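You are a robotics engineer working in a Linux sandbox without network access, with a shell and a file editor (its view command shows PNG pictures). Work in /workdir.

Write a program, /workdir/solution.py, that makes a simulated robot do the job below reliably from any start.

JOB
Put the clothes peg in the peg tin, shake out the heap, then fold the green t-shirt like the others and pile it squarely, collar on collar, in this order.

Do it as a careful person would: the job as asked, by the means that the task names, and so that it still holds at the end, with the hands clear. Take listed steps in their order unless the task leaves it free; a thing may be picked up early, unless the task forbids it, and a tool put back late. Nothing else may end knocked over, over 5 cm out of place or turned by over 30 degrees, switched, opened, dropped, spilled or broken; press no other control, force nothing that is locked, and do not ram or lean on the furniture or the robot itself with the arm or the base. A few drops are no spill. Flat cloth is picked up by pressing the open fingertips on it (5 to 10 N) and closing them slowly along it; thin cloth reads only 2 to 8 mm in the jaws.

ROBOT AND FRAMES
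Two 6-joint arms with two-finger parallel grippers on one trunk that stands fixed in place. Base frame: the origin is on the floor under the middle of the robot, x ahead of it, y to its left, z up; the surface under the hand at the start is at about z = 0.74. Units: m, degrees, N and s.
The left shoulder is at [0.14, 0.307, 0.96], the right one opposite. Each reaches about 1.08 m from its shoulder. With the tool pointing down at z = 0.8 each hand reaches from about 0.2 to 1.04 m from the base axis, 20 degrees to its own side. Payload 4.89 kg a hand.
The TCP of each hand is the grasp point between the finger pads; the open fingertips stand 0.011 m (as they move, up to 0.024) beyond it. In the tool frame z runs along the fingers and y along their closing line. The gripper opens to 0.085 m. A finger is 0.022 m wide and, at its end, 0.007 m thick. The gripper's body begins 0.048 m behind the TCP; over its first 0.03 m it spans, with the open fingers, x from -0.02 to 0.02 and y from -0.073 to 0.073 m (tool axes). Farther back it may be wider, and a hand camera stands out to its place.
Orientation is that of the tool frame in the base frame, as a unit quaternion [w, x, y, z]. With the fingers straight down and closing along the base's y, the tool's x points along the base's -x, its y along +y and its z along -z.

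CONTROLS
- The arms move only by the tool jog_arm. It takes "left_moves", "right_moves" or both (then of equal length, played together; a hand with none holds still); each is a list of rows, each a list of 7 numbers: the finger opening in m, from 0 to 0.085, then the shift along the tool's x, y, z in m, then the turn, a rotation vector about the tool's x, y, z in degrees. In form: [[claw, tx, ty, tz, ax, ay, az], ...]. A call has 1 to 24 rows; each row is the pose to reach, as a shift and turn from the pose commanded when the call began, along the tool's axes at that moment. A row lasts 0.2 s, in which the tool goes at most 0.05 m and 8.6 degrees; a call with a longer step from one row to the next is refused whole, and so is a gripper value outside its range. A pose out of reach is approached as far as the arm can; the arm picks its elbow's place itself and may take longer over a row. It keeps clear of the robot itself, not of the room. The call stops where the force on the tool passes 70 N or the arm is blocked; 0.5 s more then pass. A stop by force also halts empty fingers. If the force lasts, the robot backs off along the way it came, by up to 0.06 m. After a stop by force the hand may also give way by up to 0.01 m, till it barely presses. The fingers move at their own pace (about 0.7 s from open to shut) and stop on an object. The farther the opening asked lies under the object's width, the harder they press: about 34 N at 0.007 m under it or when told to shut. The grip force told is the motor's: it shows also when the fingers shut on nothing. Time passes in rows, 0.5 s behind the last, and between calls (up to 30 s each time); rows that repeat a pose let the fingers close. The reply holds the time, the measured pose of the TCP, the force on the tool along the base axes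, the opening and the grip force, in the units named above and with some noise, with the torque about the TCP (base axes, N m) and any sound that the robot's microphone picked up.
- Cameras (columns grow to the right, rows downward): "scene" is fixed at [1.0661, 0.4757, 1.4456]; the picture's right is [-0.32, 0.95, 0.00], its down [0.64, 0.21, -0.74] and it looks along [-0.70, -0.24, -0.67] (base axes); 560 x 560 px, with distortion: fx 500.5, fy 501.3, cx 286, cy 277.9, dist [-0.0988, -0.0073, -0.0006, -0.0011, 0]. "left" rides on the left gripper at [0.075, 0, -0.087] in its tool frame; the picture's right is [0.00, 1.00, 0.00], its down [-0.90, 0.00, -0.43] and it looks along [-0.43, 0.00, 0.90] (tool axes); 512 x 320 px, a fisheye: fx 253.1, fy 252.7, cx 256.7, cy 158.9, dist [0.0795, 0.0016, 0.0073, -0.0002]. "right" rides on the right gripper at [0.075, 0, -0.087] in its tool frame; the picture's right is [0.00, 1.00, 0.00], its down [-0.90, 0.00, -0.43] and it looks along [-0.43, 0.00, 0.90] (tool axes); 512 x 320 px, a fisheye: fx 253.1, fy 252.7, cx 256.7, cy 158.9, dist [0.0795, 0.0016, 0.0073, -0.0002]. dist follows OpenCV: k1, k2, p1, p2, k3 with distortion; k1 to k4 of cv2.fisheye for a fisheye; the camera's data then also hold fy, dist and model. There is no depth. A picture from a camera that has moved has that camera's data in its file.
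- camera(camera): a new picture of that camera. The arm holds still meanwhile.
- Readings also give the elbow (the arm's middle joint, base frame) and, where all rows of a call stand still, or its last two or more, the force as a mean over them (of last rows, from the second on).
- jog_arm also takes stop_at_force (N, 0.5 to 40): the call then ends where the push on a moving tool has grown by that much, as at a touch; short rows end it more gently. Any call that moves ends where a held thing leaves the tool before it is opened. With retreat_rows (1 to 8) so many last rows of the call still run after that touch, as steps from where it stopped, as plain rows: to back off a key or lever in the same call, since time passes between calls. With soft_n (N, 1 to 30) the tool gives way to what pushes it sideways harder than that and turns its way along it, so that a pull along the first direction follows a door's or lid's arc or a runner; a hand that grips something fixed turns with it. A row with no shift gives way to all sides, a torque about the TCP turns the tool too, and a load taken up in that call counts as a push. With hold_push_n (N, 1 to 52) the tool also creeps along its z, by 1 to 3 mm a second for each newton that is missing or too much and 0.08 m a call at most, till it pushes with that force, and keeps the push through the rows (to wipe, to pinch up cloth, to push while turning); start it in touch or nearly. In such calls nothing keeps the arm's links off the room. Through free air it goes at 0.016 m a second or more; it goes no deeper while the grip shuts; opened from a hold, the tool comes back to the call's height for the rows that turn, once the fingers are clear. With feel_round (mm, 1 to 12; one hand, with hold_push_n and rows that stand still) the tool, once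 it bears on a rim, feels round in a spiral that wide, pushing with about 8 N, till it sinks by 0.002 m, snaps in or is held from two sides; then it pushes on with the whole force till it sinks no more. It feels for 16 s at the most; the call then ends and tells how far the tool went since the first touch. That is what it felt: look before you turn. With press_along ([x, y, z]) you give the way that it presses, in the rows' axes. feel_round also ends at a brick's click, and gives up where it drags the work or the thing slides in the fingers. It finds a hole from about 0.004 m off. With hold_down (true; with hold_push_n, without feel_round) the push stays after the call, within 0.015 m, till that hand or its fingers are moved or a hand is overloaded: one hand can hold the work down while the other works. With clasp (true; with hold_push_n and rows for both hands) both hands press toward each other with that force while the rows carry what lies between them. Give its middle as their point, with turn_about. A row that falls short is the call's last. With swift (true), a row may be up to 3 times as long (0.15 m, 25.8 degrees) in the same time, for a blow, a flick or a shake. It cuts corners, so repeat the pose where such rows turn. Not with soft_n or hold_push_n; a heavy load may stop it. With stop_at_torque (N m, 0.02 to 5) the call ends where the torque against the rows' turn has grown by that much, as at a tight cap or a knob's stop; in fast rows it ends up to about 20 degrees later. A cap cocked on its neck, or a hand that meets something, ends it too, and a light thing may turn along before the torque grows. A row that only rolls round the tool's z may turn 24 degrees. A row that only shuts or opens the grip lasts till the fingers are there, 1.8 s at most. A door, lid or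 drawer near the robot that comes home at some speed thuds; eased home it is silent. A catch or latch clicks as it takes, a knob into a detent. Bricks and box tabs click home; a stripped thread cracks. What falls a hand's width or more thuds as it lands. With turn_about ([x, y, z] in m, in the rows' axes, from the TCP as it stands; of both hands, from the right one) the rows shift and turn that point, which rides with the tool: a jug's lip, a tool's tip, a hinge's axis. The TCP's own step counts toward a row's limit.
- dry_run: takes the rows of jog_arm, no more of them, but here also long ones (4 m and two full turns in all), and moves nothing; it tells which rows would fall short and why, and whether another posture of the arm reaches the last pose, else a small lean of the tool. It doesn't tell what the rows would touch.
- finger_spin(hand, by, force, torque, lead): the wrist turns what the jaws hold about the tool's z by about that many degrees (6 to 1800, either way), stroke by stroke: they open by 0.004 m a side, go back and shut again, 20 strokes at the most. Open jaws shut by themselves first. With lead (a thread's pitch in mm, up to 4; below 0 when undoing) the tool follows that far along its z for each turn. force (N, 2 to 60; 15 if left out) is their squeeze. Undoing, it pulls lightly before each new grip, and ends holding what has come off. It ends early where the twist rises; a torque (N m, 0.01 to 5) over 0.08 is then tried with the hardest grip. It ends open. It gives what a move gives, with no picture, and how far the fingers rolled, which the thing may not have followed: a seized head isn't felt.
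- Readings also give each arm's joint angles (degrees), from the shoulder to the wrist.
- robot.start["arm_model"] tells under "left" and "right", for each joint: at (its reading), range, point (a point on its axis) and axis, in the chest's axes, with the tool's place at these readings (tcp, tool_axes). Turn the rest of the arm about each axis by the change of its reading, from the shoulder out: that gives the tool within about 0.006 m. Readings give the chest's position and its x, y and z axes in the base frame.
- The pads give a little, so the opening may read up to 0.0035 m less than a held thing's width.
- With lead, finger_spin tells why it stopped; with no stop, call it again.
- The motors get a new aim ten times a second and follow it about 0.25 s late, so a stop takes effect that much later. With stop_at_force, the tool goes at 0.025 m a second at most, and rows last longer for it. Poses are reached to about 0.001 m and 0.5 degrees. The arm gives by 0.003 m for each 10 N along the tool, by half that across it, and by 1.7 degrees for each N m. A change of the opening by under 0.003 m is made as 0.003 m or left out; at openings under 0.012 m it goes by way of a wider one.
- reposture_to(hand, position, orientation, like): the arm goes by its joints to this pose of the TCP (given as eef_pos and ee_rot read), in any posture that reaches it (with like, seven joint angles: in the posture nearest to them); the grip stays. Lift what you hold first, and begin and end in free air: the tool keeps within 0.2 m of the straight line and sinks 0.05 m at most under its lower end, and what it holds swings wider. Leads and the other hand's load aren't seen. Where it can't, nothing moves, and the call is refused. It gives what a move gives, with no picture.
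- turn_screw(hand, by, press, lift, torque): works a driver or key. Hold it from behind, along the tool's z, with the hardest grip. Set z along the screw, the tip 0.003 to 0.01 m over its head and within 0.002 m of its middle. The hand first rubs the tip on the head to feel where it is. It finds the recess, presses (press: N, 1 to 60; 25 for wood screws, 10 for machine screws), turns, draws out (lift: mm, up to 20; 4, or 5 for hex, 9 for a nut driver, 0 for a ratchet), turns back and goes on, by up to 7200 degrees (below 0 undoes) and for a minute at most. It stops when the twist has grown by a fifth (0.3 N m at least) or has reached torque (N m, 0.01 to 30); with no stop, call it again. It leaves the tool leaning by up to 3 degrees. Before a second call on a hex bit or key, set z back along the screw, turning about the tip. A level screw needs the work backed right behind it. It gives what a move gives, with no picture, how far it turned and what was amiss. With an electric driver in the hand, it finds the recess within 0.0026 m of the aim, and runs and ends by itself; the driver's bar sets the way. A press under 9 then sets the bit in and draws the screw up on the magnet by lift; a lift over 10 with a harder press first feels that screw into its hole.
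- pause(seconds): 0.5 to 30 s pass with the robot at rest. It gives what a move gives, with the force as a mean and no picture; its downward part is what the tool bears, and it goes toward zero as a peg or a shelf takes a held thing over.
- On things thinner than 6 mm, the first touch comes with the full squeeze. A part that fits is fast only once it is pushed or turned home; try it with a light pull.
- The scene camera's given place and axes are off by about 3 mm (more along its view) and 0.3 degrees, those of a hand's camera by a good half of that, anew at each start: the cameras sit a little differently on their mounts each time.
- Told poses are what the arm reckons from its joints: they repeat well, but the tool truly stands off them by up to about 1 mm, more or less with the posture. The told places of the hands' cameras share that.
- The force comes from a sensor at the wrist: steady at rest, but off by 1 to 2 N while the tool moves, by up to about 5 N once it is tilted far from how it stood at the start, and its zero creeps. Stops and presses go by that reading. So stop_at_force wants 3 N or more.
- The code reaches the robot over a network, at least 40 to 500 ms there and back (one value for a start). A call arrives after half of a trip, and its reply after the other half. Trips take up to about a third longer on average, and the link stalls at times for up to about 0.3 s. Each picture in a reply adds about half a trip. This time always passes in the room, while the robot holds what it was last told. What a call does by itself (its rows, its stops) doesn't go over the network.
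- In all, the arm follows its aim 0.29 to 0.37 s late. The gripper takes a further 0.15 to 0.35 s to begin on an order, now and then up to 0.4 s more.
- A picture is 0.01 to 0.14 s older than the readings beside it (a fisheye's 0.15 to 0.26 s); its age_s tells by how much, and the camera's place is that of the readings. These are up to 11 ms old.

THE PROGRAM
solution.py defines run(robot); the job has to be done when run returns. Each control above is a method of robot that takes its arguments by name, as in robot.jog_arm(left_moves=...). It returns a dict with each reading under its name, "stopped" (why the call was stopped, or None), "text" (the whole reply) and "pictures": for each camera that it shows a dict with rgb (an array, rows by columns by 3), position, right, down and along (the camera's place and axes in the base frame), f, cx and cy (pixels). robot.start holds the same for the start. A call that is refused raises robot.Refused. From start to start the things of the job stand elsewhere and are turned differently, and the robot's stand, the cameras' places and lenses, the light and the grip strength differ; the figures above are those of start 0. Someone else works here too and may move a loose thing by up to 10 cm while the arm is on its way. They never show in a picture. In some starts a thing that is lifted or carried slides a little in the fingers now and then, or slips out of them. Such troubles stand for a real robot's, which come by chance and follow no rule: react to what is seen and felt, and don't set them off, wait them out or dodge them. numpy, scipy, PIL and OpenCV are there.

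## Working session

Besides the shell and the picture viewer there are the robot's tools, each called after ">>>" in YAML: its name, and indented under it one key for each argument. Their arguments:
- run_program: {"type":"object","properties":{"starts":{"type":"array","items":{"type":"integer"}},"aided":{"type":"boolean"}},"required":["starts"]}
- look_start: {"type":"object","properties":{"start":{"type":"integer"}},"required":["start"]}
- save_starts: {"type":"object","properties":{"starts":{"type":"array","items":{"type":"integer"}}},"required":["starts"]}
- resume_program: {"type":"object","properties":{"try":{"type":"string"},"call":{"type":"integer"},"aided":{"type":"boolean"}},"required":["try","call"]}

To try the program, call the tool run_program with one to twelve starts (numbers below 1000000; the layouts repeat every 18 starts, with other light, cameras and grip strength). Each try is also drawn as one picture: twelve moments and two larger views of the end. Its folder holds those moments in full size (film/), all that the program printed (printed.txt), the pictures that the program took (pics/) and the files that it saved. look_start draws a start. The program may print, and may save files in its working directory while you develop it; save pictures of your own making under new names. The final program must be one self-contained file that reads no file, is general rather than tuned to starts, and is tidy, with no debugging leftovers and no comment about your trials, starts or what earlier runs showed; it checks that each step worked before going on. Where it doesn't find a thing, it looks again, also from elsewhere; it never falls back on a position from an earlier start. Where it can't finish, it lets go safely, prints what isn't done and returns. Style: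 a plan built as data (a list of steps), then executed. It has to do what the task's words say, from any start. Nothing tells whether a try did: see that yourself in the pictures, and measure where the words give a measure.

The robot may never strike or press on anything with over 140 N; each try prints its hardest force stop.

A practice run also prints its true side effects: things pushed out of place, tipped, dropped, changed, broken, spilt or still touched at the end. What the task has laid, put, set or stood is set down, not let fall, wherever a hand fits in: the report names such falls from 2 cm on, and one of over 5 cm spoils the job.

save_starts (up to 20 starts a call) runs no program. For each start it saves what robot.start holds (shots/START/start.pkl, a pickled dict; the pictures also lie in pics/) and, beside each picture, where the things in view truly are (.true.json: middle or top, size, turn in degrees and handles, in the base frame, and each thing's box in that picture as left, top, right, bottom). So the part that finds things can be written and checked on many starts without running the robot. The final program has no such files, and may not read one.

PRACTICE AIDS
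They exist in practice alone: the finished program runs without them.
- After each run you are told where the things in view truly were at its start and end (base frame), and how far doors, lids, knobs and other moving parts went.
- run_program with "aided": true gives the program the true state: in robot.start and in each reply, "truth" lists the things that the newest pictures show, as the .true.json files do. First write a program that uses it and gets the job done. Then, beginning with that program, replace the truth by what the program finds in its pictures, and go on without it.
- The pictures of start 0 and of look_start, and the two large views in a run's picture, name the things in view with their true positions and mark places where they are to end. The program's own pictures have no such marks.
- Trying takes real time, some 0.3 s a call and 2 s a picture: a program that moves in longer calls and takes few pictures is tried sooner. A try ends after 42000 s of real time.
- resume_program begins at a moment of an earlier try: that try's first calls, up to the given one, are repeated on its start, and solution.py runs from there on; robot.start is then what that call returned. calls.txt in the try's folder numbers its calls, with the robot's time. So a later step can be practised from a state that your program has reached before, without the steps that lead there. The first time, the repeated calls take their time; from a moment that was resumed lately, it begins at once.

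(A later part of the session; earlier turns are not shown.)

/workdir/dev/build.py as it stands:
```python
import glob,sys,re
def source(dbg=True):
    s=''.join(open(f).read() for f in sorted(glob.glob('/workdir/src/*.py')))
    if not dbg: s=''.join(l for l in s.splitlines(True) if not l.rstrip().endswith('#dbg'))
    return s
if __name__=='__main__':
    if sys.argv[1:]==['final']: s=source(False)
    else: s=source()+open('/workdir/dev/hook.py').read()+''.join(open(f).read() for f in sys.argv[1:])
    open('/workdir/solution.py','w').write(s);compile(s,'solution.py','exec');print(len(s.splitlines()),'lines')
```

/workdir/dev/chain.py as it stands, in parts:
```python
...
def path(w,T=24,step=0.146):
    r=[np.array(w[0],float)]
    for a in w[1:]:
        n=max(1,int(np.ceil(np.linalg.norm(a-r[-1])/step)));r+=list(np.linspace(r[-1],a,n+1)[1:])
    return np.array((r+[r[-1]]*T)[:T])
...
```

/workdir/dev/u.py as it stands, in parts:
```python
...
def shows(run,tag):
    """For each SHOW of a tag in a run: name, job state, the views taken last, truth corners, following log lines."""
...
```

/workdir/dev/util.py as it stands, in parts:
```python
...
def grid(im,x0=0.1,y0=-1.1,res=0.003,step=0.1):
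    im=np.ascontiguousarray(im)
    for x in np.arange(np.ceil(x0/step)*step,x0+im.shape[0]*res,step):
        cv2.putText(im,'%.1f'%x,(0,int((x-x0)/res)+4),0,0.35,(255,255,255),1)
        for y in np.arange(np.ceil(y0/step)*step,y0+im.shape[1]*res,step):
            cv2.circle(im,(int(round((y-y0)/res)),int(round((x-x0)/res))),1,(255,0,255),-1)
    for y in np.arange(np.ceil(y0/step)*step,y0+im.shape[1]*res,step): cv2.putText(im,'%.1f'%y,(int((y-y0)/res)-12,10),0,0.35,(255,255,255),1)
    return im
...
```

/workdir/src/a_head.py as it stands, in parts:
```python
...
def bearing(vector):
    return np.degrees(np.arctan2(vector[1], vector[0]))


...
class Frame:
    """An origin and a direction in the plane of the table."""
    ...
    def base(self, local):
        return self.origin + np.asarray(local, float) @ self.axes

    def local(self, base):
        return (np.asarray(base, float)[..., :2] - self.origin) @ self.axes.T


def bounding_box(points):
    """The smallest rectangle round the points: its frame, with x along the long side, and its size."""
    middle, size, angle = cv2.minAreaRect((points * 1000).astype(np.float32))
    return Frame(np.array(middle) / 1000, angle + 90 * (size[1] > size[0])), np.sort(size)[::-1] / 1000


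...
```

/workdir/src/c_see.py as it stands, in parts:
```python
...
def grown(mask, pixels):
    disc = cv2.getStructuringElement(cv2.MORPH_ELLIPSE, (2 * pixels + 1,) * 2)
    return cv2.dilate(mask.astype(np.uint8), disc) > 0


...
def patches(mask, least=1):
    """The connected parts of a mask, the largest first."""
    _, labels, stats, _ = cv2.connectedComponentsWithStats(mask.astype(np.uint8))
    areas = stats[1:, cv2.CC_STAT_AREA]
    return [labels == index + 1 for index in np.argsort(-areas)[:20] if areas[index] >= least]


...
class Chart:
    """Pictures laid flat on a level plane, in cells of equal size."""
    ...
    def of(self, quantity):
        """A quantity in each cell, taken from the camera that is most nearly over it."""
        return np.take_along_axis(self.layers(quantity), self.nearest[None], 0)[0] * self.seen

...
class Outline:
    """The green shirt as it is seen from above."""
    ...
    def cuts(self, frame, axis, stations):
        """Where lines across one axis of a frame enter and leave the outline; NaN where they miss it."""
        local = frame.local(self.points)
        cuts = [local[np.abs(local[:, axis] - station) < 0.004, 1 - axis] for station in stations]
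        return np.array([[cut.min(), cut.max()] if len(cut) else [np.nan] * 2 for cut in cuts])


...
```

View /workdir/dev/v.png

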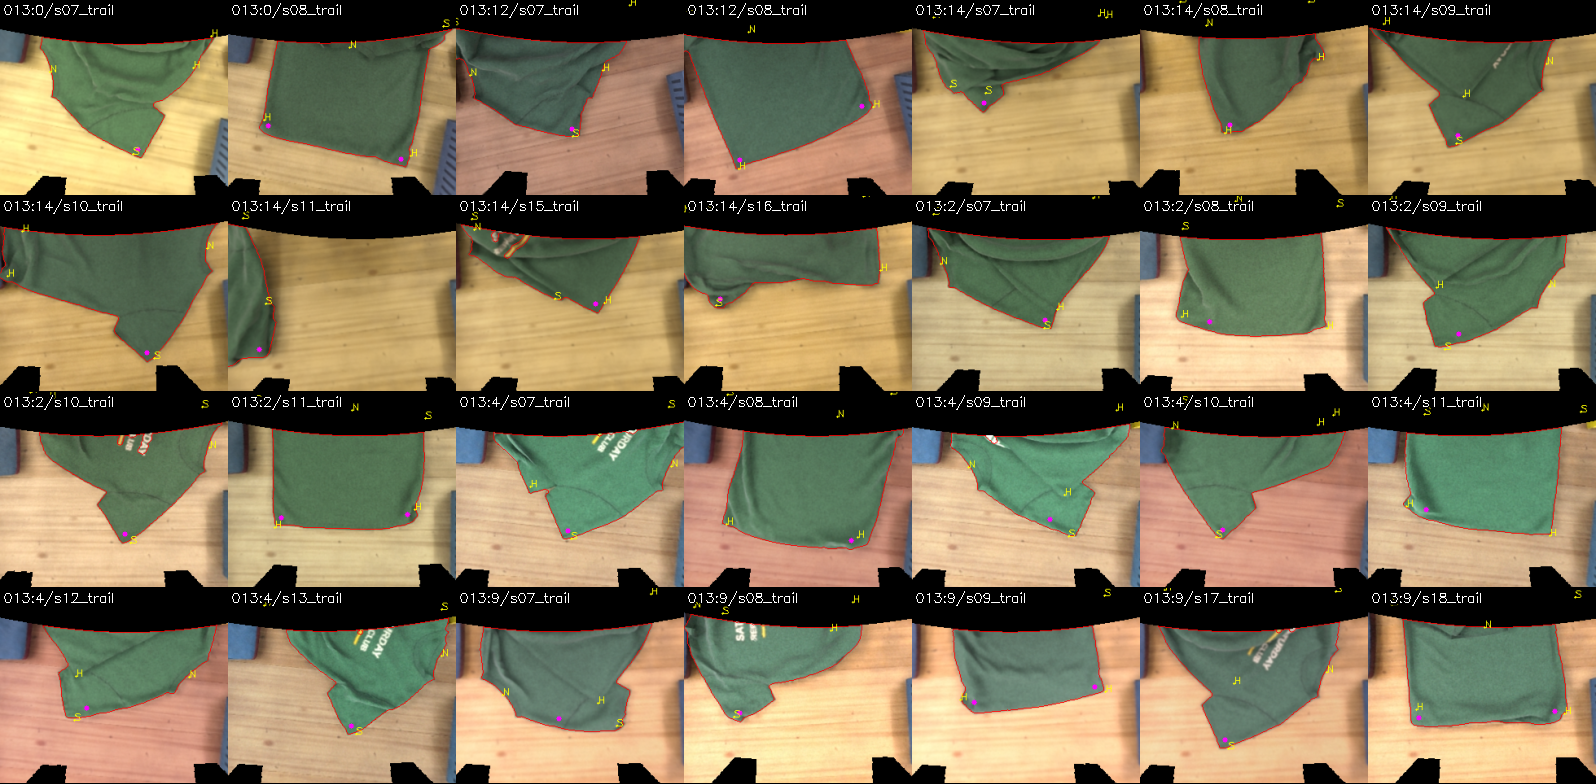

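```bash
cd /workdir && python3 dev/mont.py 6 266 290 $(ls runs/013_start*/s*_{flat,half}.png)
```

```text
(no output)
```

View /workdir/dev/v.png

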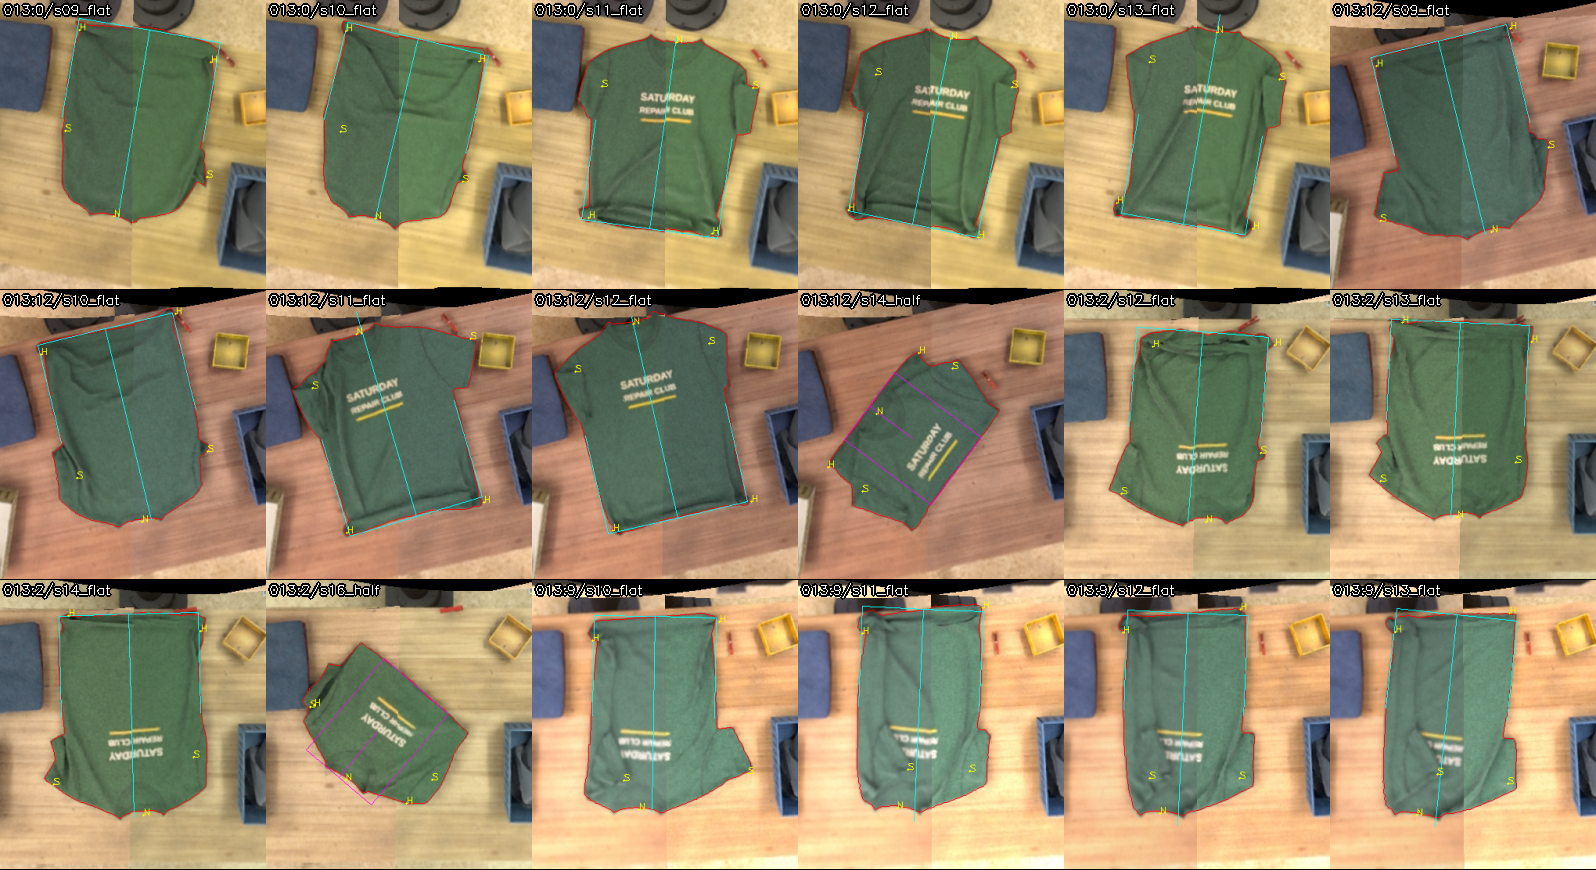

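```bash
cd /workdir && grep -h "^edges" runs/013_start12/log.txt; ls runs/013_start12/pics/*scene.png runs/013_start2/pics/*scene.png | tr '\n' ' '; python3 - <<'E'
import cv2,numpy as np,glob
fs=sorted(glob.glob('/workdir/runs/013_start12/pics/*scene.png'))[2:5]+sorted(glob.glob('/workdir/runs/013_start2/pics/*scene.png'))[3:5]
for i,f in enumerate(fs): cv2.imwrite(f'/tmp/q{i}.png',cv2.imread(f))
E
python3 dev/mont.py 4 400 360 runs/013_start12/s*_final.png /tmp/q[0-4].png; sed -n '/def lay_by_hem/,/def spread/p;/def take_corners/,/def check_hold/p' runs/010_start7/solution.py
```

```text
edges [-0.135 -0.135 -0.133 -0.134 -0.135 -0.136 -0.137 -0.137 -0.137 -0.139 -0.139 -0.141] [0.121 0.123 0.123 0.124 0.125 0.124 0.124 0.124 0.123 0.124 0.122 0.118] [-0.173 -0.174 -0.173 -0.172 -0.171 -0.173 -0.173 -0.177 -0.177 -0.178 -0.178 -0.179]
edges [-0.124 -0.125 -0.125 -0.125 -0.125 -0.125 -0.125 -0.125 -0.125 -0.124 -0.126 -0.124] [0.144 0.146 0.146 0.146 0.147 0.148 0.147 0.146 0.145 0.144 0.14  0.138] [-0.173 -0.171 -0.173 -0.172 -0.172 -0.173 -0.174 -0.175 -0.178 -0.178 -0.179 -0.178]
edges [-0.122 -0.12  -0.122 -0.121 -0.121 -0.123 -0.123 -0.122 -0.124 -0.123 -0.123 -0.124] [0.13  0.132 0.134 0.136 0.136 0.136 0.136 0.134 0.134 0.135 0.135 0.132] [-0.176 -0.176 -0.175 -0.175 -0.175 -0.176 -0.176 -0.177 -0.177 -0.177 -0.178 -0.176]
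runs/013_start12/pics/000_scene.png runs/013_start12/pics/001_scene.png runs/013_start12/pics/125_scene.png runs/013_start12/pics/141_scene.png runs/013_start12/pics/143_scene.png runs/013_start12/pics/154_scene.png runs/013_start12/pics/156_scene.png runs/013_start12/pics/167_scene.png runs/013_start12/pics/169_scene.png runs/013_start12/pics/180_scene.png runs/013_start12/pics/182_scene.png runs/013_start2/pics/000_scene.png runs/013_start2/pics/001_scene.png runs/013_start2/pics/144_scene.png runs/013_start2/pics/159_scene.png runs/013_start2/pics/161_scene.png     def lay_by_hem(self, hem_side):
        """Shakes the shirt by its hem and lays it out with the hem far from the robot (1) or near it (-1)."""
        hold, lane = Hold(self.arms, self.bench.angle), Frame(self.bench.base([0, -0.01]), self.bench.angle)
        hold.width -= 0.008
        self.arms.move(*shakes(lambda ahead, up: hold.at(lane, self.hang_depth + ahead, HIGH + up, 0.02)), {"rows": 2})
        if hem_side < 0:
            start, end = hold.farthest(lane, 0.76, HIGH), 0.06
            legs = [hold.at(lane, start, HIGH, pace=FLING if start < 0.65 else BRISK),
                    hold.at(lane, start, HIGH - 0.08, rows=2)]
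        else:
            end = hold.farthest(lane, 0.76, 0.03) - 0.03
            start = max(end - SHIRT_LENGTH, -0.05, self.depth_of(0.29))
            legs = [hold.at(lane, start, HIGH, pace=STEADY), {"rows": 2},
                    hold.at(lane, start, min(0.58, 0.9 * (end - start)))]
        self.arms.move(*legs, hold.at(lane, end - 0.1 * hem_side, 0.08), hold.at(lane, end, 0.015, pace=STEADY))
        self.let_go(hold, lane, end, 0.015, 0.03 * hem_side)
        self.hem_side = hem_side

    def spread(self):
```

View /workdir/dev/v.png

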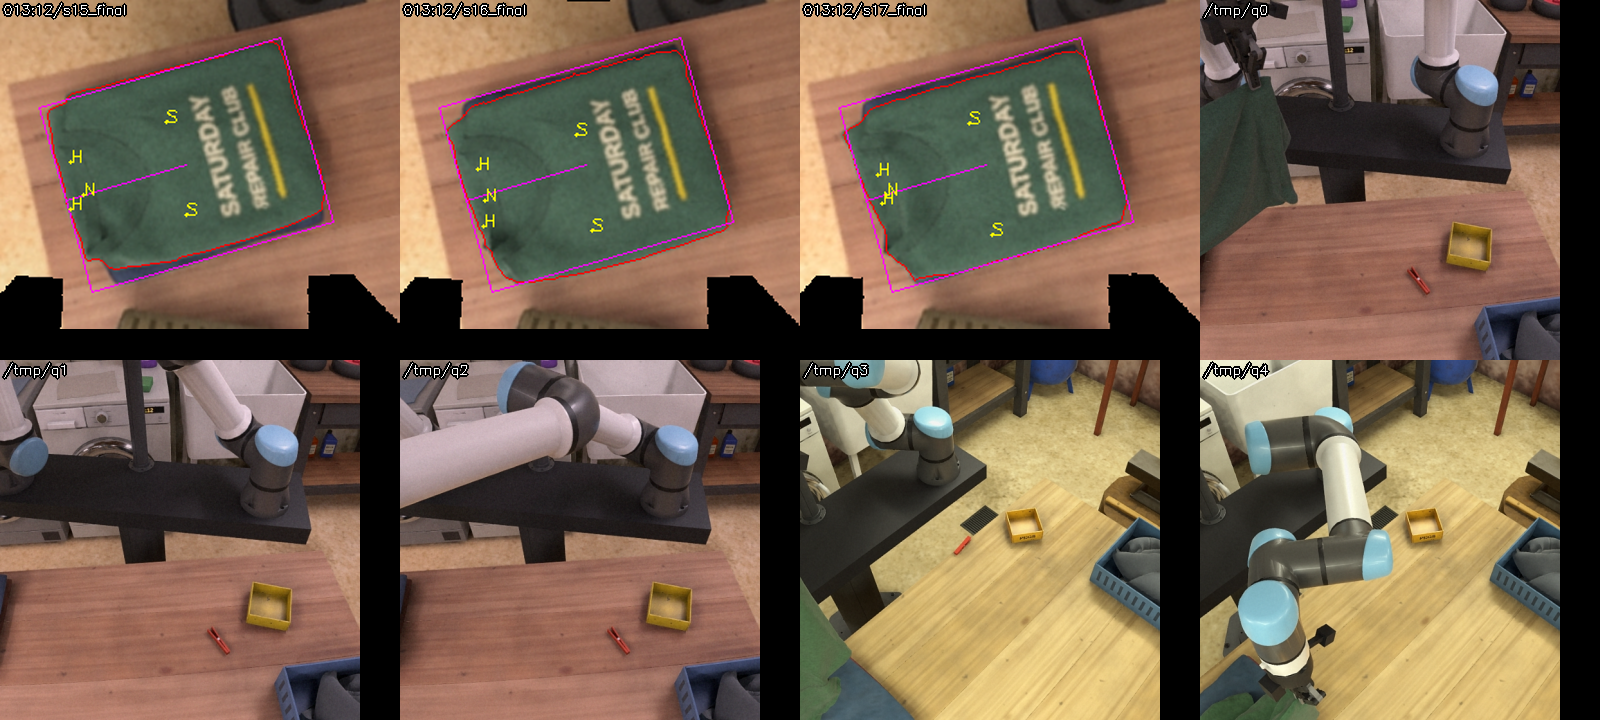

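```bash
cd /workdir && cat > dev/prt.py <<'E'
from u import *
for run in sorted(os.path.basename(d) for d in glob.glob('/workdir/runs/009_*')+glob.glob('/workdir/runs/010_*')+glob.glob('/workdir/runs/013_*')):
  for tag in ('flat','half'):
    for name,J,V,C,after in shows(run,tag):
        o=Outline(Chart(V,J.table+0.005,J.bench.base([0.38,0]),np.array([0.52,0.65])))
        ch=o.chart;inner=o.depths>0.008
        b=ch.of(lambda v:v.blueness+v.greenness);y=np.median(b[inner])-b
        P=patches(grown(inner&(y>0.8),3),20)
        if not P: continue
        pts=ch.grid[P[0]&(y>0.8)];f,size=bounding_box(pts);m=pts.mean(0);d=np.linalg.svd(pts-m,full_matrices=False)[2][0]
        F=Frame(f.origin,bearing(d)+90);F=Frame(F.base([F.local(m)[0],0]),F.angle)
        if F.local(C[4])[0]<0: F=Frame(F.origin,F.angle+180)
        st=np.linspace(-.12,.12,49);e=o.cuts(F,1,st)
        print(run[1:3],run[9:],name,'max %.2f'%y[inner].max(),size,'N',F.local(C[4]),'peaks',np.array([np.nanmax(e[st<0,1]),np.nanmax(e[st>0,1])]),'end %.3f'%np.nanmedian(e[:,0]),'sides',o.cuts(F,0,[-0.095 if tag=='flat' else -0.05])[0])
E
cd dev; python3 prt.py; grep -o "'corners': [^a-z]*" ../runs/013_start12/truth.txt | tail -9 | uniq
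```

```text
09 14 s29_flat max 0.96 [0.138 0.01 ] N [0.26  0.002] peaks [0.269 0.272] end -0.358 sides [-0.232  0.234]
09 3 s29_flat max 1.20 [0.028 0.012] N [ 0.159 -0.171] peaks [0.2   0.164] end -0.190 sides [-0.062  0.095]
09 8 s21_flat max 0.89 [0.091 0.006] N [ 0.034 -0.046] peaks [0.137 0.133] end -0.403 sides [-0.219  0.244]
09 8 s22_flat max 0.83 [0.025 0.003] N [ 0.258 -0.032] peaks [0.269 0.273] end -0.406 sides [-0.242  0.237]
09 8 s24_half max 0.84 [0.089 0.005] N [0.254 0.013] peaks [0.269 0.262] end -0.082 sides [-0.208  0.266]
10 1 s16_flat max 0.90 [0.02  0.005] N [0.212 0.086] peaks [0.224 0.235] end -0.361 sides [-0.163  0.238]
10 1 s17_flat max 0.93 [0.065 0.008] N [ 0.237 -0.006] peaks [0.259 0.25 ] end -0.366 sides [-0.228  0.225]
10 1 s18_flat max 0.85 [0.033 0.005] N [0.233 0.058] peaks [0.262 0.252] end -0.383 sides [-0.188  0.263]
10 1 s20_half max 0.81 [0.004 0.   ] N [0.235 0.043] peaks [0.258 0.249] end -0.101 sides [-0.198  0.269]
10 14 s15_flat max 0.97 [0.142 0.007] N [ 0.231 -0.032] peaks [0.24 0.24] end -0.378 sides [-0.245  0.186]
10 3 s20_flat max 1.12 [0.141 0.012] N [ 0.139 -0.032] peaks [0.166 0.167] end -0.375 sides [-0.23   0.199]
10 3 s21_flat max 1.14 [0.139 0.011] N [ 0.121 -0.017] peaks [0.133 0.136] end -0.387 sides [-0.226  0.23 ]
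10 3 s22_flat max 1.19 [0.145 0.012] N [0.109 0.   ] peaks [0.13  0.129] end -0.393 sides [-0.22   0.236]
10 3 s23_flat max 1.19 [0.145 0.013] N [0.11  0.006] peaks [0.128 0.133] end -0.398 sides [-0.224  0.23 ]
10 5 s18_flat max 0.91 [0.141 0.008] N [ 0.246 -0.016] peaks [0.264 0.262] end -0.257 sides [-0.244  0.217]
10 5 s19_flat max 0.90 [0.143 0.006] N [ 0.245 -0.005] peaks [0.261 0.25 ] end -0.348 sides [-0.244  0.238]
10 5 s20_flat max 0.93 [0.143 0.008] N [ 0.241 -0.013] peaks [0.242 0.26 ] end -0.344 sides [-0.243  0.235]
10 5 s21_flat max 0.89 [0.111 0.006] N [0.244 0.006] peaks [0.246 0.261] end -0.348 sides [-0.222  0.256]
10 7 s18_flat max 0.99 [0.135 0.01 ] N [0.242 0.028] peaks [0.262 0.251] end -0.380 sides [-0.234  0.233]
10 7 s20_half max 1.00 [0.139 0.009] N [0.24  0.024] peaks [0.263 0.254] end -0.094 sides [-0.237  0.243]
13 0 s11_flat max 0.84 [0.068 0.005] N [0.247 0.026] peaks [0.262 0.261] end -0.355 sides [-0.187  0.268]
13 0 s12_flat max 0.84 [0.099 0.005] N [0.242 0.024] peaks [0.258 0.26 ] end -0.362 sides [-0.18   0.254]
13 0 s13_flat max 0.84 [0.102 0.005] N [0.255 0.035] peaks [0.269 0.262] end -0.368 sides [-0.177  0.24 ]
13 12 s11_flat max 1.03 [0.144 0.011] N [ 0.257 -0.019] peaks [0.27  0.267] end -0.349 sides [-0.24   0.211]
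13 12 s12_flat max 1.01 [0.142 0.01 ] N [ 0.257 -0.003] peaks [0.28 0.28] end -0.378 sides [-0.233  0.234]
13 12 s14_half max 0.87 [0.1   0.006] N [0.256 0.022] peaks [0.289 0.29 ] end -0.057 sides [-0.218  0.257]
13 9 s13_flat max 0.81 [0.003 0.   ] N [ 0.257 -0.03 ] peaks [0.258 0.265] end -0.380 sides [-0.126  0.266]
'corners': [[0.727, -0.532, 0.786], [0.65, -0.21, 0.797], [0.422, -0.263, 0.793], [0.515, -0.591, 0.775]], '
'corners': [[0.597, -0.557, 1.111], [0.533, -0.243, 0.967], [0.455, -0.272, 1.206], [0.541, -0.592, 1.286]], '
'corners': [[0.819, -0.49, 0.835], [0.721, -0.187, 0.994], [0.567, -0.256, 0.782], [0.664, -0.541, 0.779]], '
'corners': [[0.751, -0.505, 0.782], [0.677, -0.198, 0.794], [0.435, -0.257, 0.786], [0.537, -0.589, 0.776]], '
'corners': [[0.585, -0.583, 1.227], [0.548, -0.255, 0.965], [0.439, -0.279, 1.223], [0.541, -0.594, 1.243]], '
'corners': [[0.808, -0.517, 0.964], [0.71, -0.196, 0.986], [0.558, -0.268, 0.777], [0.633, -0.545, 0.777]], '
'corners': [[0.73, -0.516, 0.785], [0.665, -0.207, 0.795], [0.436, -0.256, 0.783], [0.544, -0.593, 0.785]], '
'corners': [[0.59, -0.563, 1.115], [0.549, -0.249, 0.965], [0.441, -0.278, 1.215], [0.528, -0.602, 1.269]], '
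'corners': [[0.816, -0.501, 0.848], [0.718, -0.198, 0.95], [0.584, -0.266, 0.784], [0.638, -0.53, 0.777]], '
```

```bash
cd /workdir && wc -l src/*.py && cat src/a_head.py src/b_arms.py
```

```text
   86 src/a_head.py
  227 src/b_arms.py
  338 src/c_see.py
  580 src/e_job.py
   44 src/z_plan.py
 1275 total
"""Puts the peg in its tin, shakes out the green t-shirt, folds it and lays it on the pile.

The shirt is opened with the help of gravity: hanging from anywhere, its lowest point is a corner, and
from corner to corner the hands work their way to the hem. Each fold is made by pinching the shirt at
both ends of the crease, lifting it and laying it down again; the last one is laid straight on the pile.
Lengths are in metres and angles in degrees.
"""
from collections import namedtuple
from contextlib import suppress
from itertools import product

import cv2
import numpy as np
from scipy import ndimage
from scipy.optimize import least_squares
from scipy.spatial.transform import Rotation

HANDS = ("left", "right")
SIDE = {"left": 1.0, "right": -1.0}
OTHER = {"left": "right", "right": "left"}
OPEN, SHUT = 0.085, 0.0
UP = np.array([0.0, 0.0, 1.0])
ROUGH_TABLE_HEIGHT = 0.74
TIN_WIDTH, TIN_HEIGHT = 0.1, 0.04
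SHIRT_LENGTH, SHIRT_WIDTH, SHIRT_DIAGONAL, SHIRT_AREA = 0.68, 0.48, 0.8, 0.35
INSET = 0.025
SQUARE = np.array([[1, 1], [-1, 1], [-1, -1], [1, -1]]) / 2


class Setback(Exception):
    """A step didn't bring about what it should."""


# ---------------------------------------------------------------- plane geometry

def heading(angle):
    return np.array([np.cos(np.radians(angle)), np.sin(np.radians(angle))])


def bearing(vector):
    return np.degrees(np.arctan2(vector[1], vector[0]))


def wrap(angle, period=360.0):
    return (angle + period / 2) % period - period / 2


def length(vector):
    return np.linalg.norm(vector, axis=-1)


def unit(vector):
    return vector / (length(vector)[..., None] + 1e-12)


class Frame:
    """An origin and a direction in the plane of the table."""

    def __init__(self, origin, angle):
        self.origin = np.array(origin, float)
        self.angle = float(angle)
        self.axes = np.array([heading(angle), heading(angle + 90)])

    def base(self, local):
        return self.origin + np.asarray(local, float) @ self.axes

    def local(self, base):
        return (np.asarray(base, float)[..., :2] - self.origin) @ self.axes.T


def bounding_box(points):
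    """The smallest rectangle round the points: its frame, with x along the long side, and its size."""
    middle, size, angle = cv2.minAreaRect((points * 1000).astype(np.float32))
    return Frame(np.array(middle) / 1000, angle + 90 * (size[1] > size[0])), np.sort(size)[::-1] / 1000


def extreme(points, direction, depth=0.008):
    """The middle of the points that lie farthest in a direction."""
    reach = points @ unit(np.asarray(direction, float))
    return points[reach > reach.max() - depth].mean(0)


def along_lines(corners, spacing=0.01):
    corners = np.asarray(corners, float)
    return np.vstack([np.linspace(a, b, max(2, int(length(b - a) / spacing) + 1))
                      for a, b in zip(corners, corners[1:])])


# ---------------------------------------------------------------- arms

TIP = 0.024
Goal = namedtuple("Goal", "position rotation opening", defaults=(None, None, None))
Pace = namedtuple("Pace", "step turn")
GENTLE, STEADY, BRISK, FLING = Pace(0.025, 8), Pace(0.045, 8), Pace(0.09, 20), Pace(0.146, 25)


def pointing_down(yaw=0.0, pitch=0.0, roll=0.0):
    """At yaw 0 the fingers close along y; pitch swings them ahead and roll to the left."""
    return Rotation.from_euler("yxz", [-pitch, roll, yaw], degrees=True) * Rotation.from_quat([0, 1, 0, 0])


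class Reach:
    """What one arm can reach, and how far its tool has to lean for that."""

    SIDE_OFFSET, WRIST_LINK, TOOL_LENGTH = 0.134, 0.1, 0.242 + TIP
    SPAN = (0.22, 0.802)
    LEANS = np.radians(np.arange(-40.0, 100.1, 1.0))

    def __init__(self, start, hand):
        self.side = SIDE[hand]
        self.shoulder = np.add(start["chest position"], start["arm_model"][hand]["point"][0])

    def azimuth(self, points):
        """The direction of the arm's plane, in radians, with the wrist over these points."""
        offset = np.asarray(points)[..., :2] - self.shoulder[:2]
        return (np.arctan2(offset[..., 1], offset[..., 0])
                + self.side * np.arcsin(np.minimum(1, self.SIDE_OFFSET / length(offset))))

    def yaw(self, goal):
        """The tool's yaw, counted so that the wrist never passes its stop between two such yaws."""
        middle = np.degrees(self.azimuth(goal.position))
        return middle + wrap(bearing(goal.rotation.apply([0, 1, 0])) - 90 - middle)

    def across(self, points):
        angle = self.azimuth(points)
        return np.stack([-np.sin(angle), np.cos(angle), np.zeros_like(angle)], -1)

    def lean(self, points, rotations, table):
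        """The rotations, leant as little as the arm needs, and how far each point stays out of reach."""
        axis = -self.across(points)[:, None]
        wished = rotations.apply(UP).reshape(-1, 1, 3)
        cos, sin = np.cos(self.LEANS)[:, None], np.sin(self.LEANS)[:, None]
        tool = wished * cos + np.cross(axis, wished) * sin + axis * (axis * wished).sum(-1)[..., None] * (1 - cos)
        wrist = points[:, None] - self.TOOL_LENGTH * tool
        across = self.across(wrist)
        forearm_end = wrist - self.WRIST_LINK * unit(np.cross(tool, across))
        arm = forearm_end - self.shoulder
        span = length(arm - across * (arm * across).sum(-1)[..., None])
        miss = np.maximum(0, np.maximum(span - self.SPAN[1], self.SPAN[0] - span))
        miss += 5 * np.maximum(0, table + 0.19 - forearm_end[..., 2])
        best = np.argmin(miss + 0.01 * np.abs(self.LEANS), axis=1)
        leant = Rotation.from_rotvec(axis[:, 0] * self.LEANS[best, None]) * rotations
        return leant, miss[np.arange(len(best)), best]


class Arms:
    """Moves both hands through goals in the base frame. A hand's position is the tip of its shut fingers."""

    def __init__(self, robot):
        self.robot = robot
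        self.table = ROUGH_TABLE_HEIGHT
        self.reach = {hand: Reach(robot.start, hand) for hand in HANDS}
        self.read(robot.start)
        self.wished = dict(self.rotation)
        self.opening = {hand: min(OPEN, self.gap(hand)) for hand in HANDS}

    def read(self, reply):
        self.reply = reply
        self.rotation = {hand: Rotation.from_quat(np.roll(reply[hand + "_ee_rot"], -1)) for hand in HANDS}
        self.tcp = {hand: np.array(reply[hand + "_eef_pos"], float) for hand in HANDS}
        self.position = {hand: self.tcp[hand] + self.rotation[hand].apply(TIP * UP) for hand in HANDS}

    def gap(self, hand):
        return self.reply[hand + "_finger_gap"]

    def force(self, hand):
        return np.array(self.reply.get(hand + "_mean force", self.reply[hand + "_ft_force"]), float)

    def holds(self, hand):
        return self.opening[hand] == SHUT and 0.0006 < self.gap(hand) < 0.03

    def shortfall(self, hand, points):
        return self.reach[hand].lean(np.reshape(points, (-1, 3)), pointing_down(), self.table)[1]

    def must_lean(self, hand, goal):
        leant = self.reach[hand].lean(goal.position[None], goal.rotation, self.table)[0]
        return (leant * goal.rotation.inv()).magnitude()[0] > 0.01

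    def upright_margin(self, hand, places):
        """How much farther out than these places the hand could still stand upright on the table."""
        return 0.91 - length(places[..., :2] - self.reach[hand].shoulder[:2])

    def elbow_room(self, left, right):
        """How far the nearer hand stays from the arm that reaches past it."""
        return np.max([((left - right)[..., :2] * self.reach[hand].across(place)[..., :2]).sum(-1)
                       for hand, place in zip(HANDS, (left, right))], axis=0)

    def easy_yaw(self, hand, point, yaw, period=180.0, coming_turn=0.0):
        """Of the yaws that come to the same for the fingers, one that leaves the wrist room for a coming turn
        and rather has the camera away from the other hand."""
        outward = np.clip(65 - abs(coming_turn) / 2, 0, 25) * SIDE[hand]
        middle = np.degrees(self.reach[hand].azimuth(point)) - outward - coming_turn / 2
        return middle + wrap(yaw - middle, period)

    def leg_rows(self, starts, goals, pace, least):
        """Rows along one straight leg, spaced so that no hand goes or turns faster than the pace."""
        def poses(hand, parts):
            start, goal, reach = starts[hand], goals[hand], self.reach[hand]
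            points = start.position + parts[:, None] * (goal.position - start.position)
            spin = np.radians(reach.yaw(goal) - reach.yaw(start)) * UP
            tilt = ((Rotation.from_rotvec(spin) * start.rotation).inv() * goal.rotation).as_rotvec()
            spins, tilts = (Rotation.from_rotvec(parts[:, None] * turn) for turn in (spin, tilt))
            turns = reach.lean(points, spins * start.rotation * tilts, self.table)[0]
            return points - turns.apply(TIP * UP), turns

        fine = np.linspace(0, 1, 21)
        effort = np.full(len(fine) - 1, least / (len(fine) - 1))
        for hand in starts:
            points, turns = poses(hand, fine)
            effort = np.max([effort, length(np.diff(points, axis=0)) / pace.step,
                             np.degrees((turns[:-1].inv() * turns[1:]).magnitude()) / pace.turn], axis=0)
        effort = np.r_[0, np.cumsum(effort)]
        parts = np.interp(np.linspace(0, effort[-1], int(np.ceil(effort[-1] - 1e-6)) + 1)[1:], effort, fine)
        return {hand: list(zip(*poses(hand, parts), np.interp(parts, [0, 1], [starts[hand].opening,
                                                                             goals[hand].opening])))
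                for hand in starts}

    def tracks(self, legs, pace):
        """The rows of each hand that the legs move, and the goals at which they end."""
        now = {hand: Goal(self.position[hand], self.wished[hand], self.opening[hand])
               for hand in HANDS if any(hand in leg for leg in legs)}
        tracks = {hand: [] for hand in now}
        for leg in legs:
            goals = {hand: Goal(*(old if new is None else new for old, new in zip(now[hand], leg.get(hand, Goal()))))
                     for hand in now}
            for hand, rows in self.leg_rows(now, goals, leg.get("pace", pace), leg.get("rows", 1)).items():
                tracks[hand] += rows
            now = goals
        return tracks, now

    def can_move(self, *legs):
        tracks = self.tracks(legs, FLING)[0]
        reply = self.robot.dry_run(**{hand + "_moves": self.jog_rows(hand, rows[:24], True)
                                      for hand, rows in tracks.items()})
        return "fall short" not in reply["text"]

    def move(self, *legs, pace=BRISK, **options):
        """Each leg maps hands to goals; it may also give its own "pace" and its least number of "rows".
        Tells whether a force that was asked for has stopped the move."""
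        tracks, goals = self.tracks(legs, pace)
        if any(leg.get("pace", pace).step > STEADY.step for leg in legs):
            options["swift"] = True
        for first in range(0, len(next(iter(tracks.values()))), 24):
            moves = {hand + "_moves": self.jog_rows(hand, rows[first:first + 24], "swift" in options)
                     for hand, rows in tracks.items()}
            self.read(self.robot.jog_arm(**moves, **options))
            self.opening.update({hand: moves[hand + "_moves"][-1][0] for hand in tracks})
            if self.reply["stopped"]:
                break
        if "stop_at_force" in options:
            return bool(self.reply["stopped"])
        if self.reply["stopped"] or any(length(goal.position - self.position[hand]) > 0.12 for hand, goal in goals.items()):
            self.wished.update({hand: self.rotation[hand] for hand in goals})
            raise Setback("a move was cut short: " + (self.reply["stopped"] or "the arm can't get there"))
        self.wished.update({hand: goal.rotation for hand, goal in goals.items()})
        return False

    def jog_rows(self, hand, poses, swift):
        """Poses of the TCP as rows of jog_arm, held within its limits for one row."""
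        longest, widest = (0.149, np.radians(25.5)) if swift else (0.0495, np.radians(8.5))
        position, rotation = self.tcp[hand], self.rotation[hand]
        back = rotation.inv()
        rows = []
        for point, turn, opening in poses:
            shift, swing = point - position, (rotation.inv() * turn).as_rotvec()
            position = position + shift * min(1, longest / (length(shift) + 1e-12))
            rotation = rotation * Rotation.from_rotvec(swing * min(1, widest / (length(swing) + 1e-12)))
            rows.append([float(opening)] + back.apply(position - self.tcp[hand]).tolist()
                        + (back * rotation).as_rotvec(degrees=True).tolist())
        return rows

    def shifted(self, hands, shift, opening=None):
        return {hand: Goal(self.position[hand] + shift, None, opening) for hand in hands}

    def touch_down(self, hand, depth):
        """Lowers a hand till it touches; gives the height of what it touches."""
        if not self.move(self.shifted([hand], -depth * UP), pace=Pace(0.003, 8), stop_at_force=4):
            raise Setback("the hand found nothing to touch")
        return self.position[hand][2] + drawn_back(self.gap(hand))


def drawn_back(opening):
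    """How far the fingertips draw back toward the wrist as they open."""
    return np.interp(opening, [0.02, 0.04, 0.06, 0.075, OPEN], [0, 0.0015, 0.005, 0.009, 0.013])


class Hold:
    """Both hands with the shirt between them. They keep their grips on it wherever they carry it."""

    def __init__(self, arms, angle=None):
        line = (arms.position["left"] - arms.position["right"])[:2]
        back = Rotation.from_euler("z", 90 - bearing(line) if angle is None else -angle, degrees=True)
        self.arms, self.width, self.pitch = arms, length(line), 0.0
        self.grips = {hand: back * arms.wished[hand] for hand in HANDS}

    def at(self, frame, x, height, slack=0.0, opening=None, **timing):
        """The leg that brings the hands to both sides of a frame's x axis, at a height over the table."""
        turn = Rotation.from_euler("yz", [-self.pitch, frame.angle], degrees=True)
        return {hand: Goal(np.r_[frame.base([x, SIDE[hand] * (self.width - slack) / 2]), self.arms.table + height],
                           turn * self.grips[hand], opening) for hand in HANDS} | timing

    def release(self, frame, x, height, sweep):
        """The legs that open both hands and lift them off, brushing the pinched edge over by the sweep along x."""
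        return [self.at(frame, x, height, opening=0.035), {"rows": 3}, self.at(frame, x + sweep, height + 0.01),
                self.at(frame, x + sweep, height + 0.05), self.at(frame, x, height + 0.13, pace=STEADY)]

    def farthest(self, frame, x, height):
        """As much of the way to x as both arms can go."""
        while any(self.arms.shortfall(hand, goal.position)[0] for hand, goal in self.at(frame, x, height).items()):
            if frame.base([x, 0])[0] < 0.5:
                break
            x -= 0.01
        return x
```

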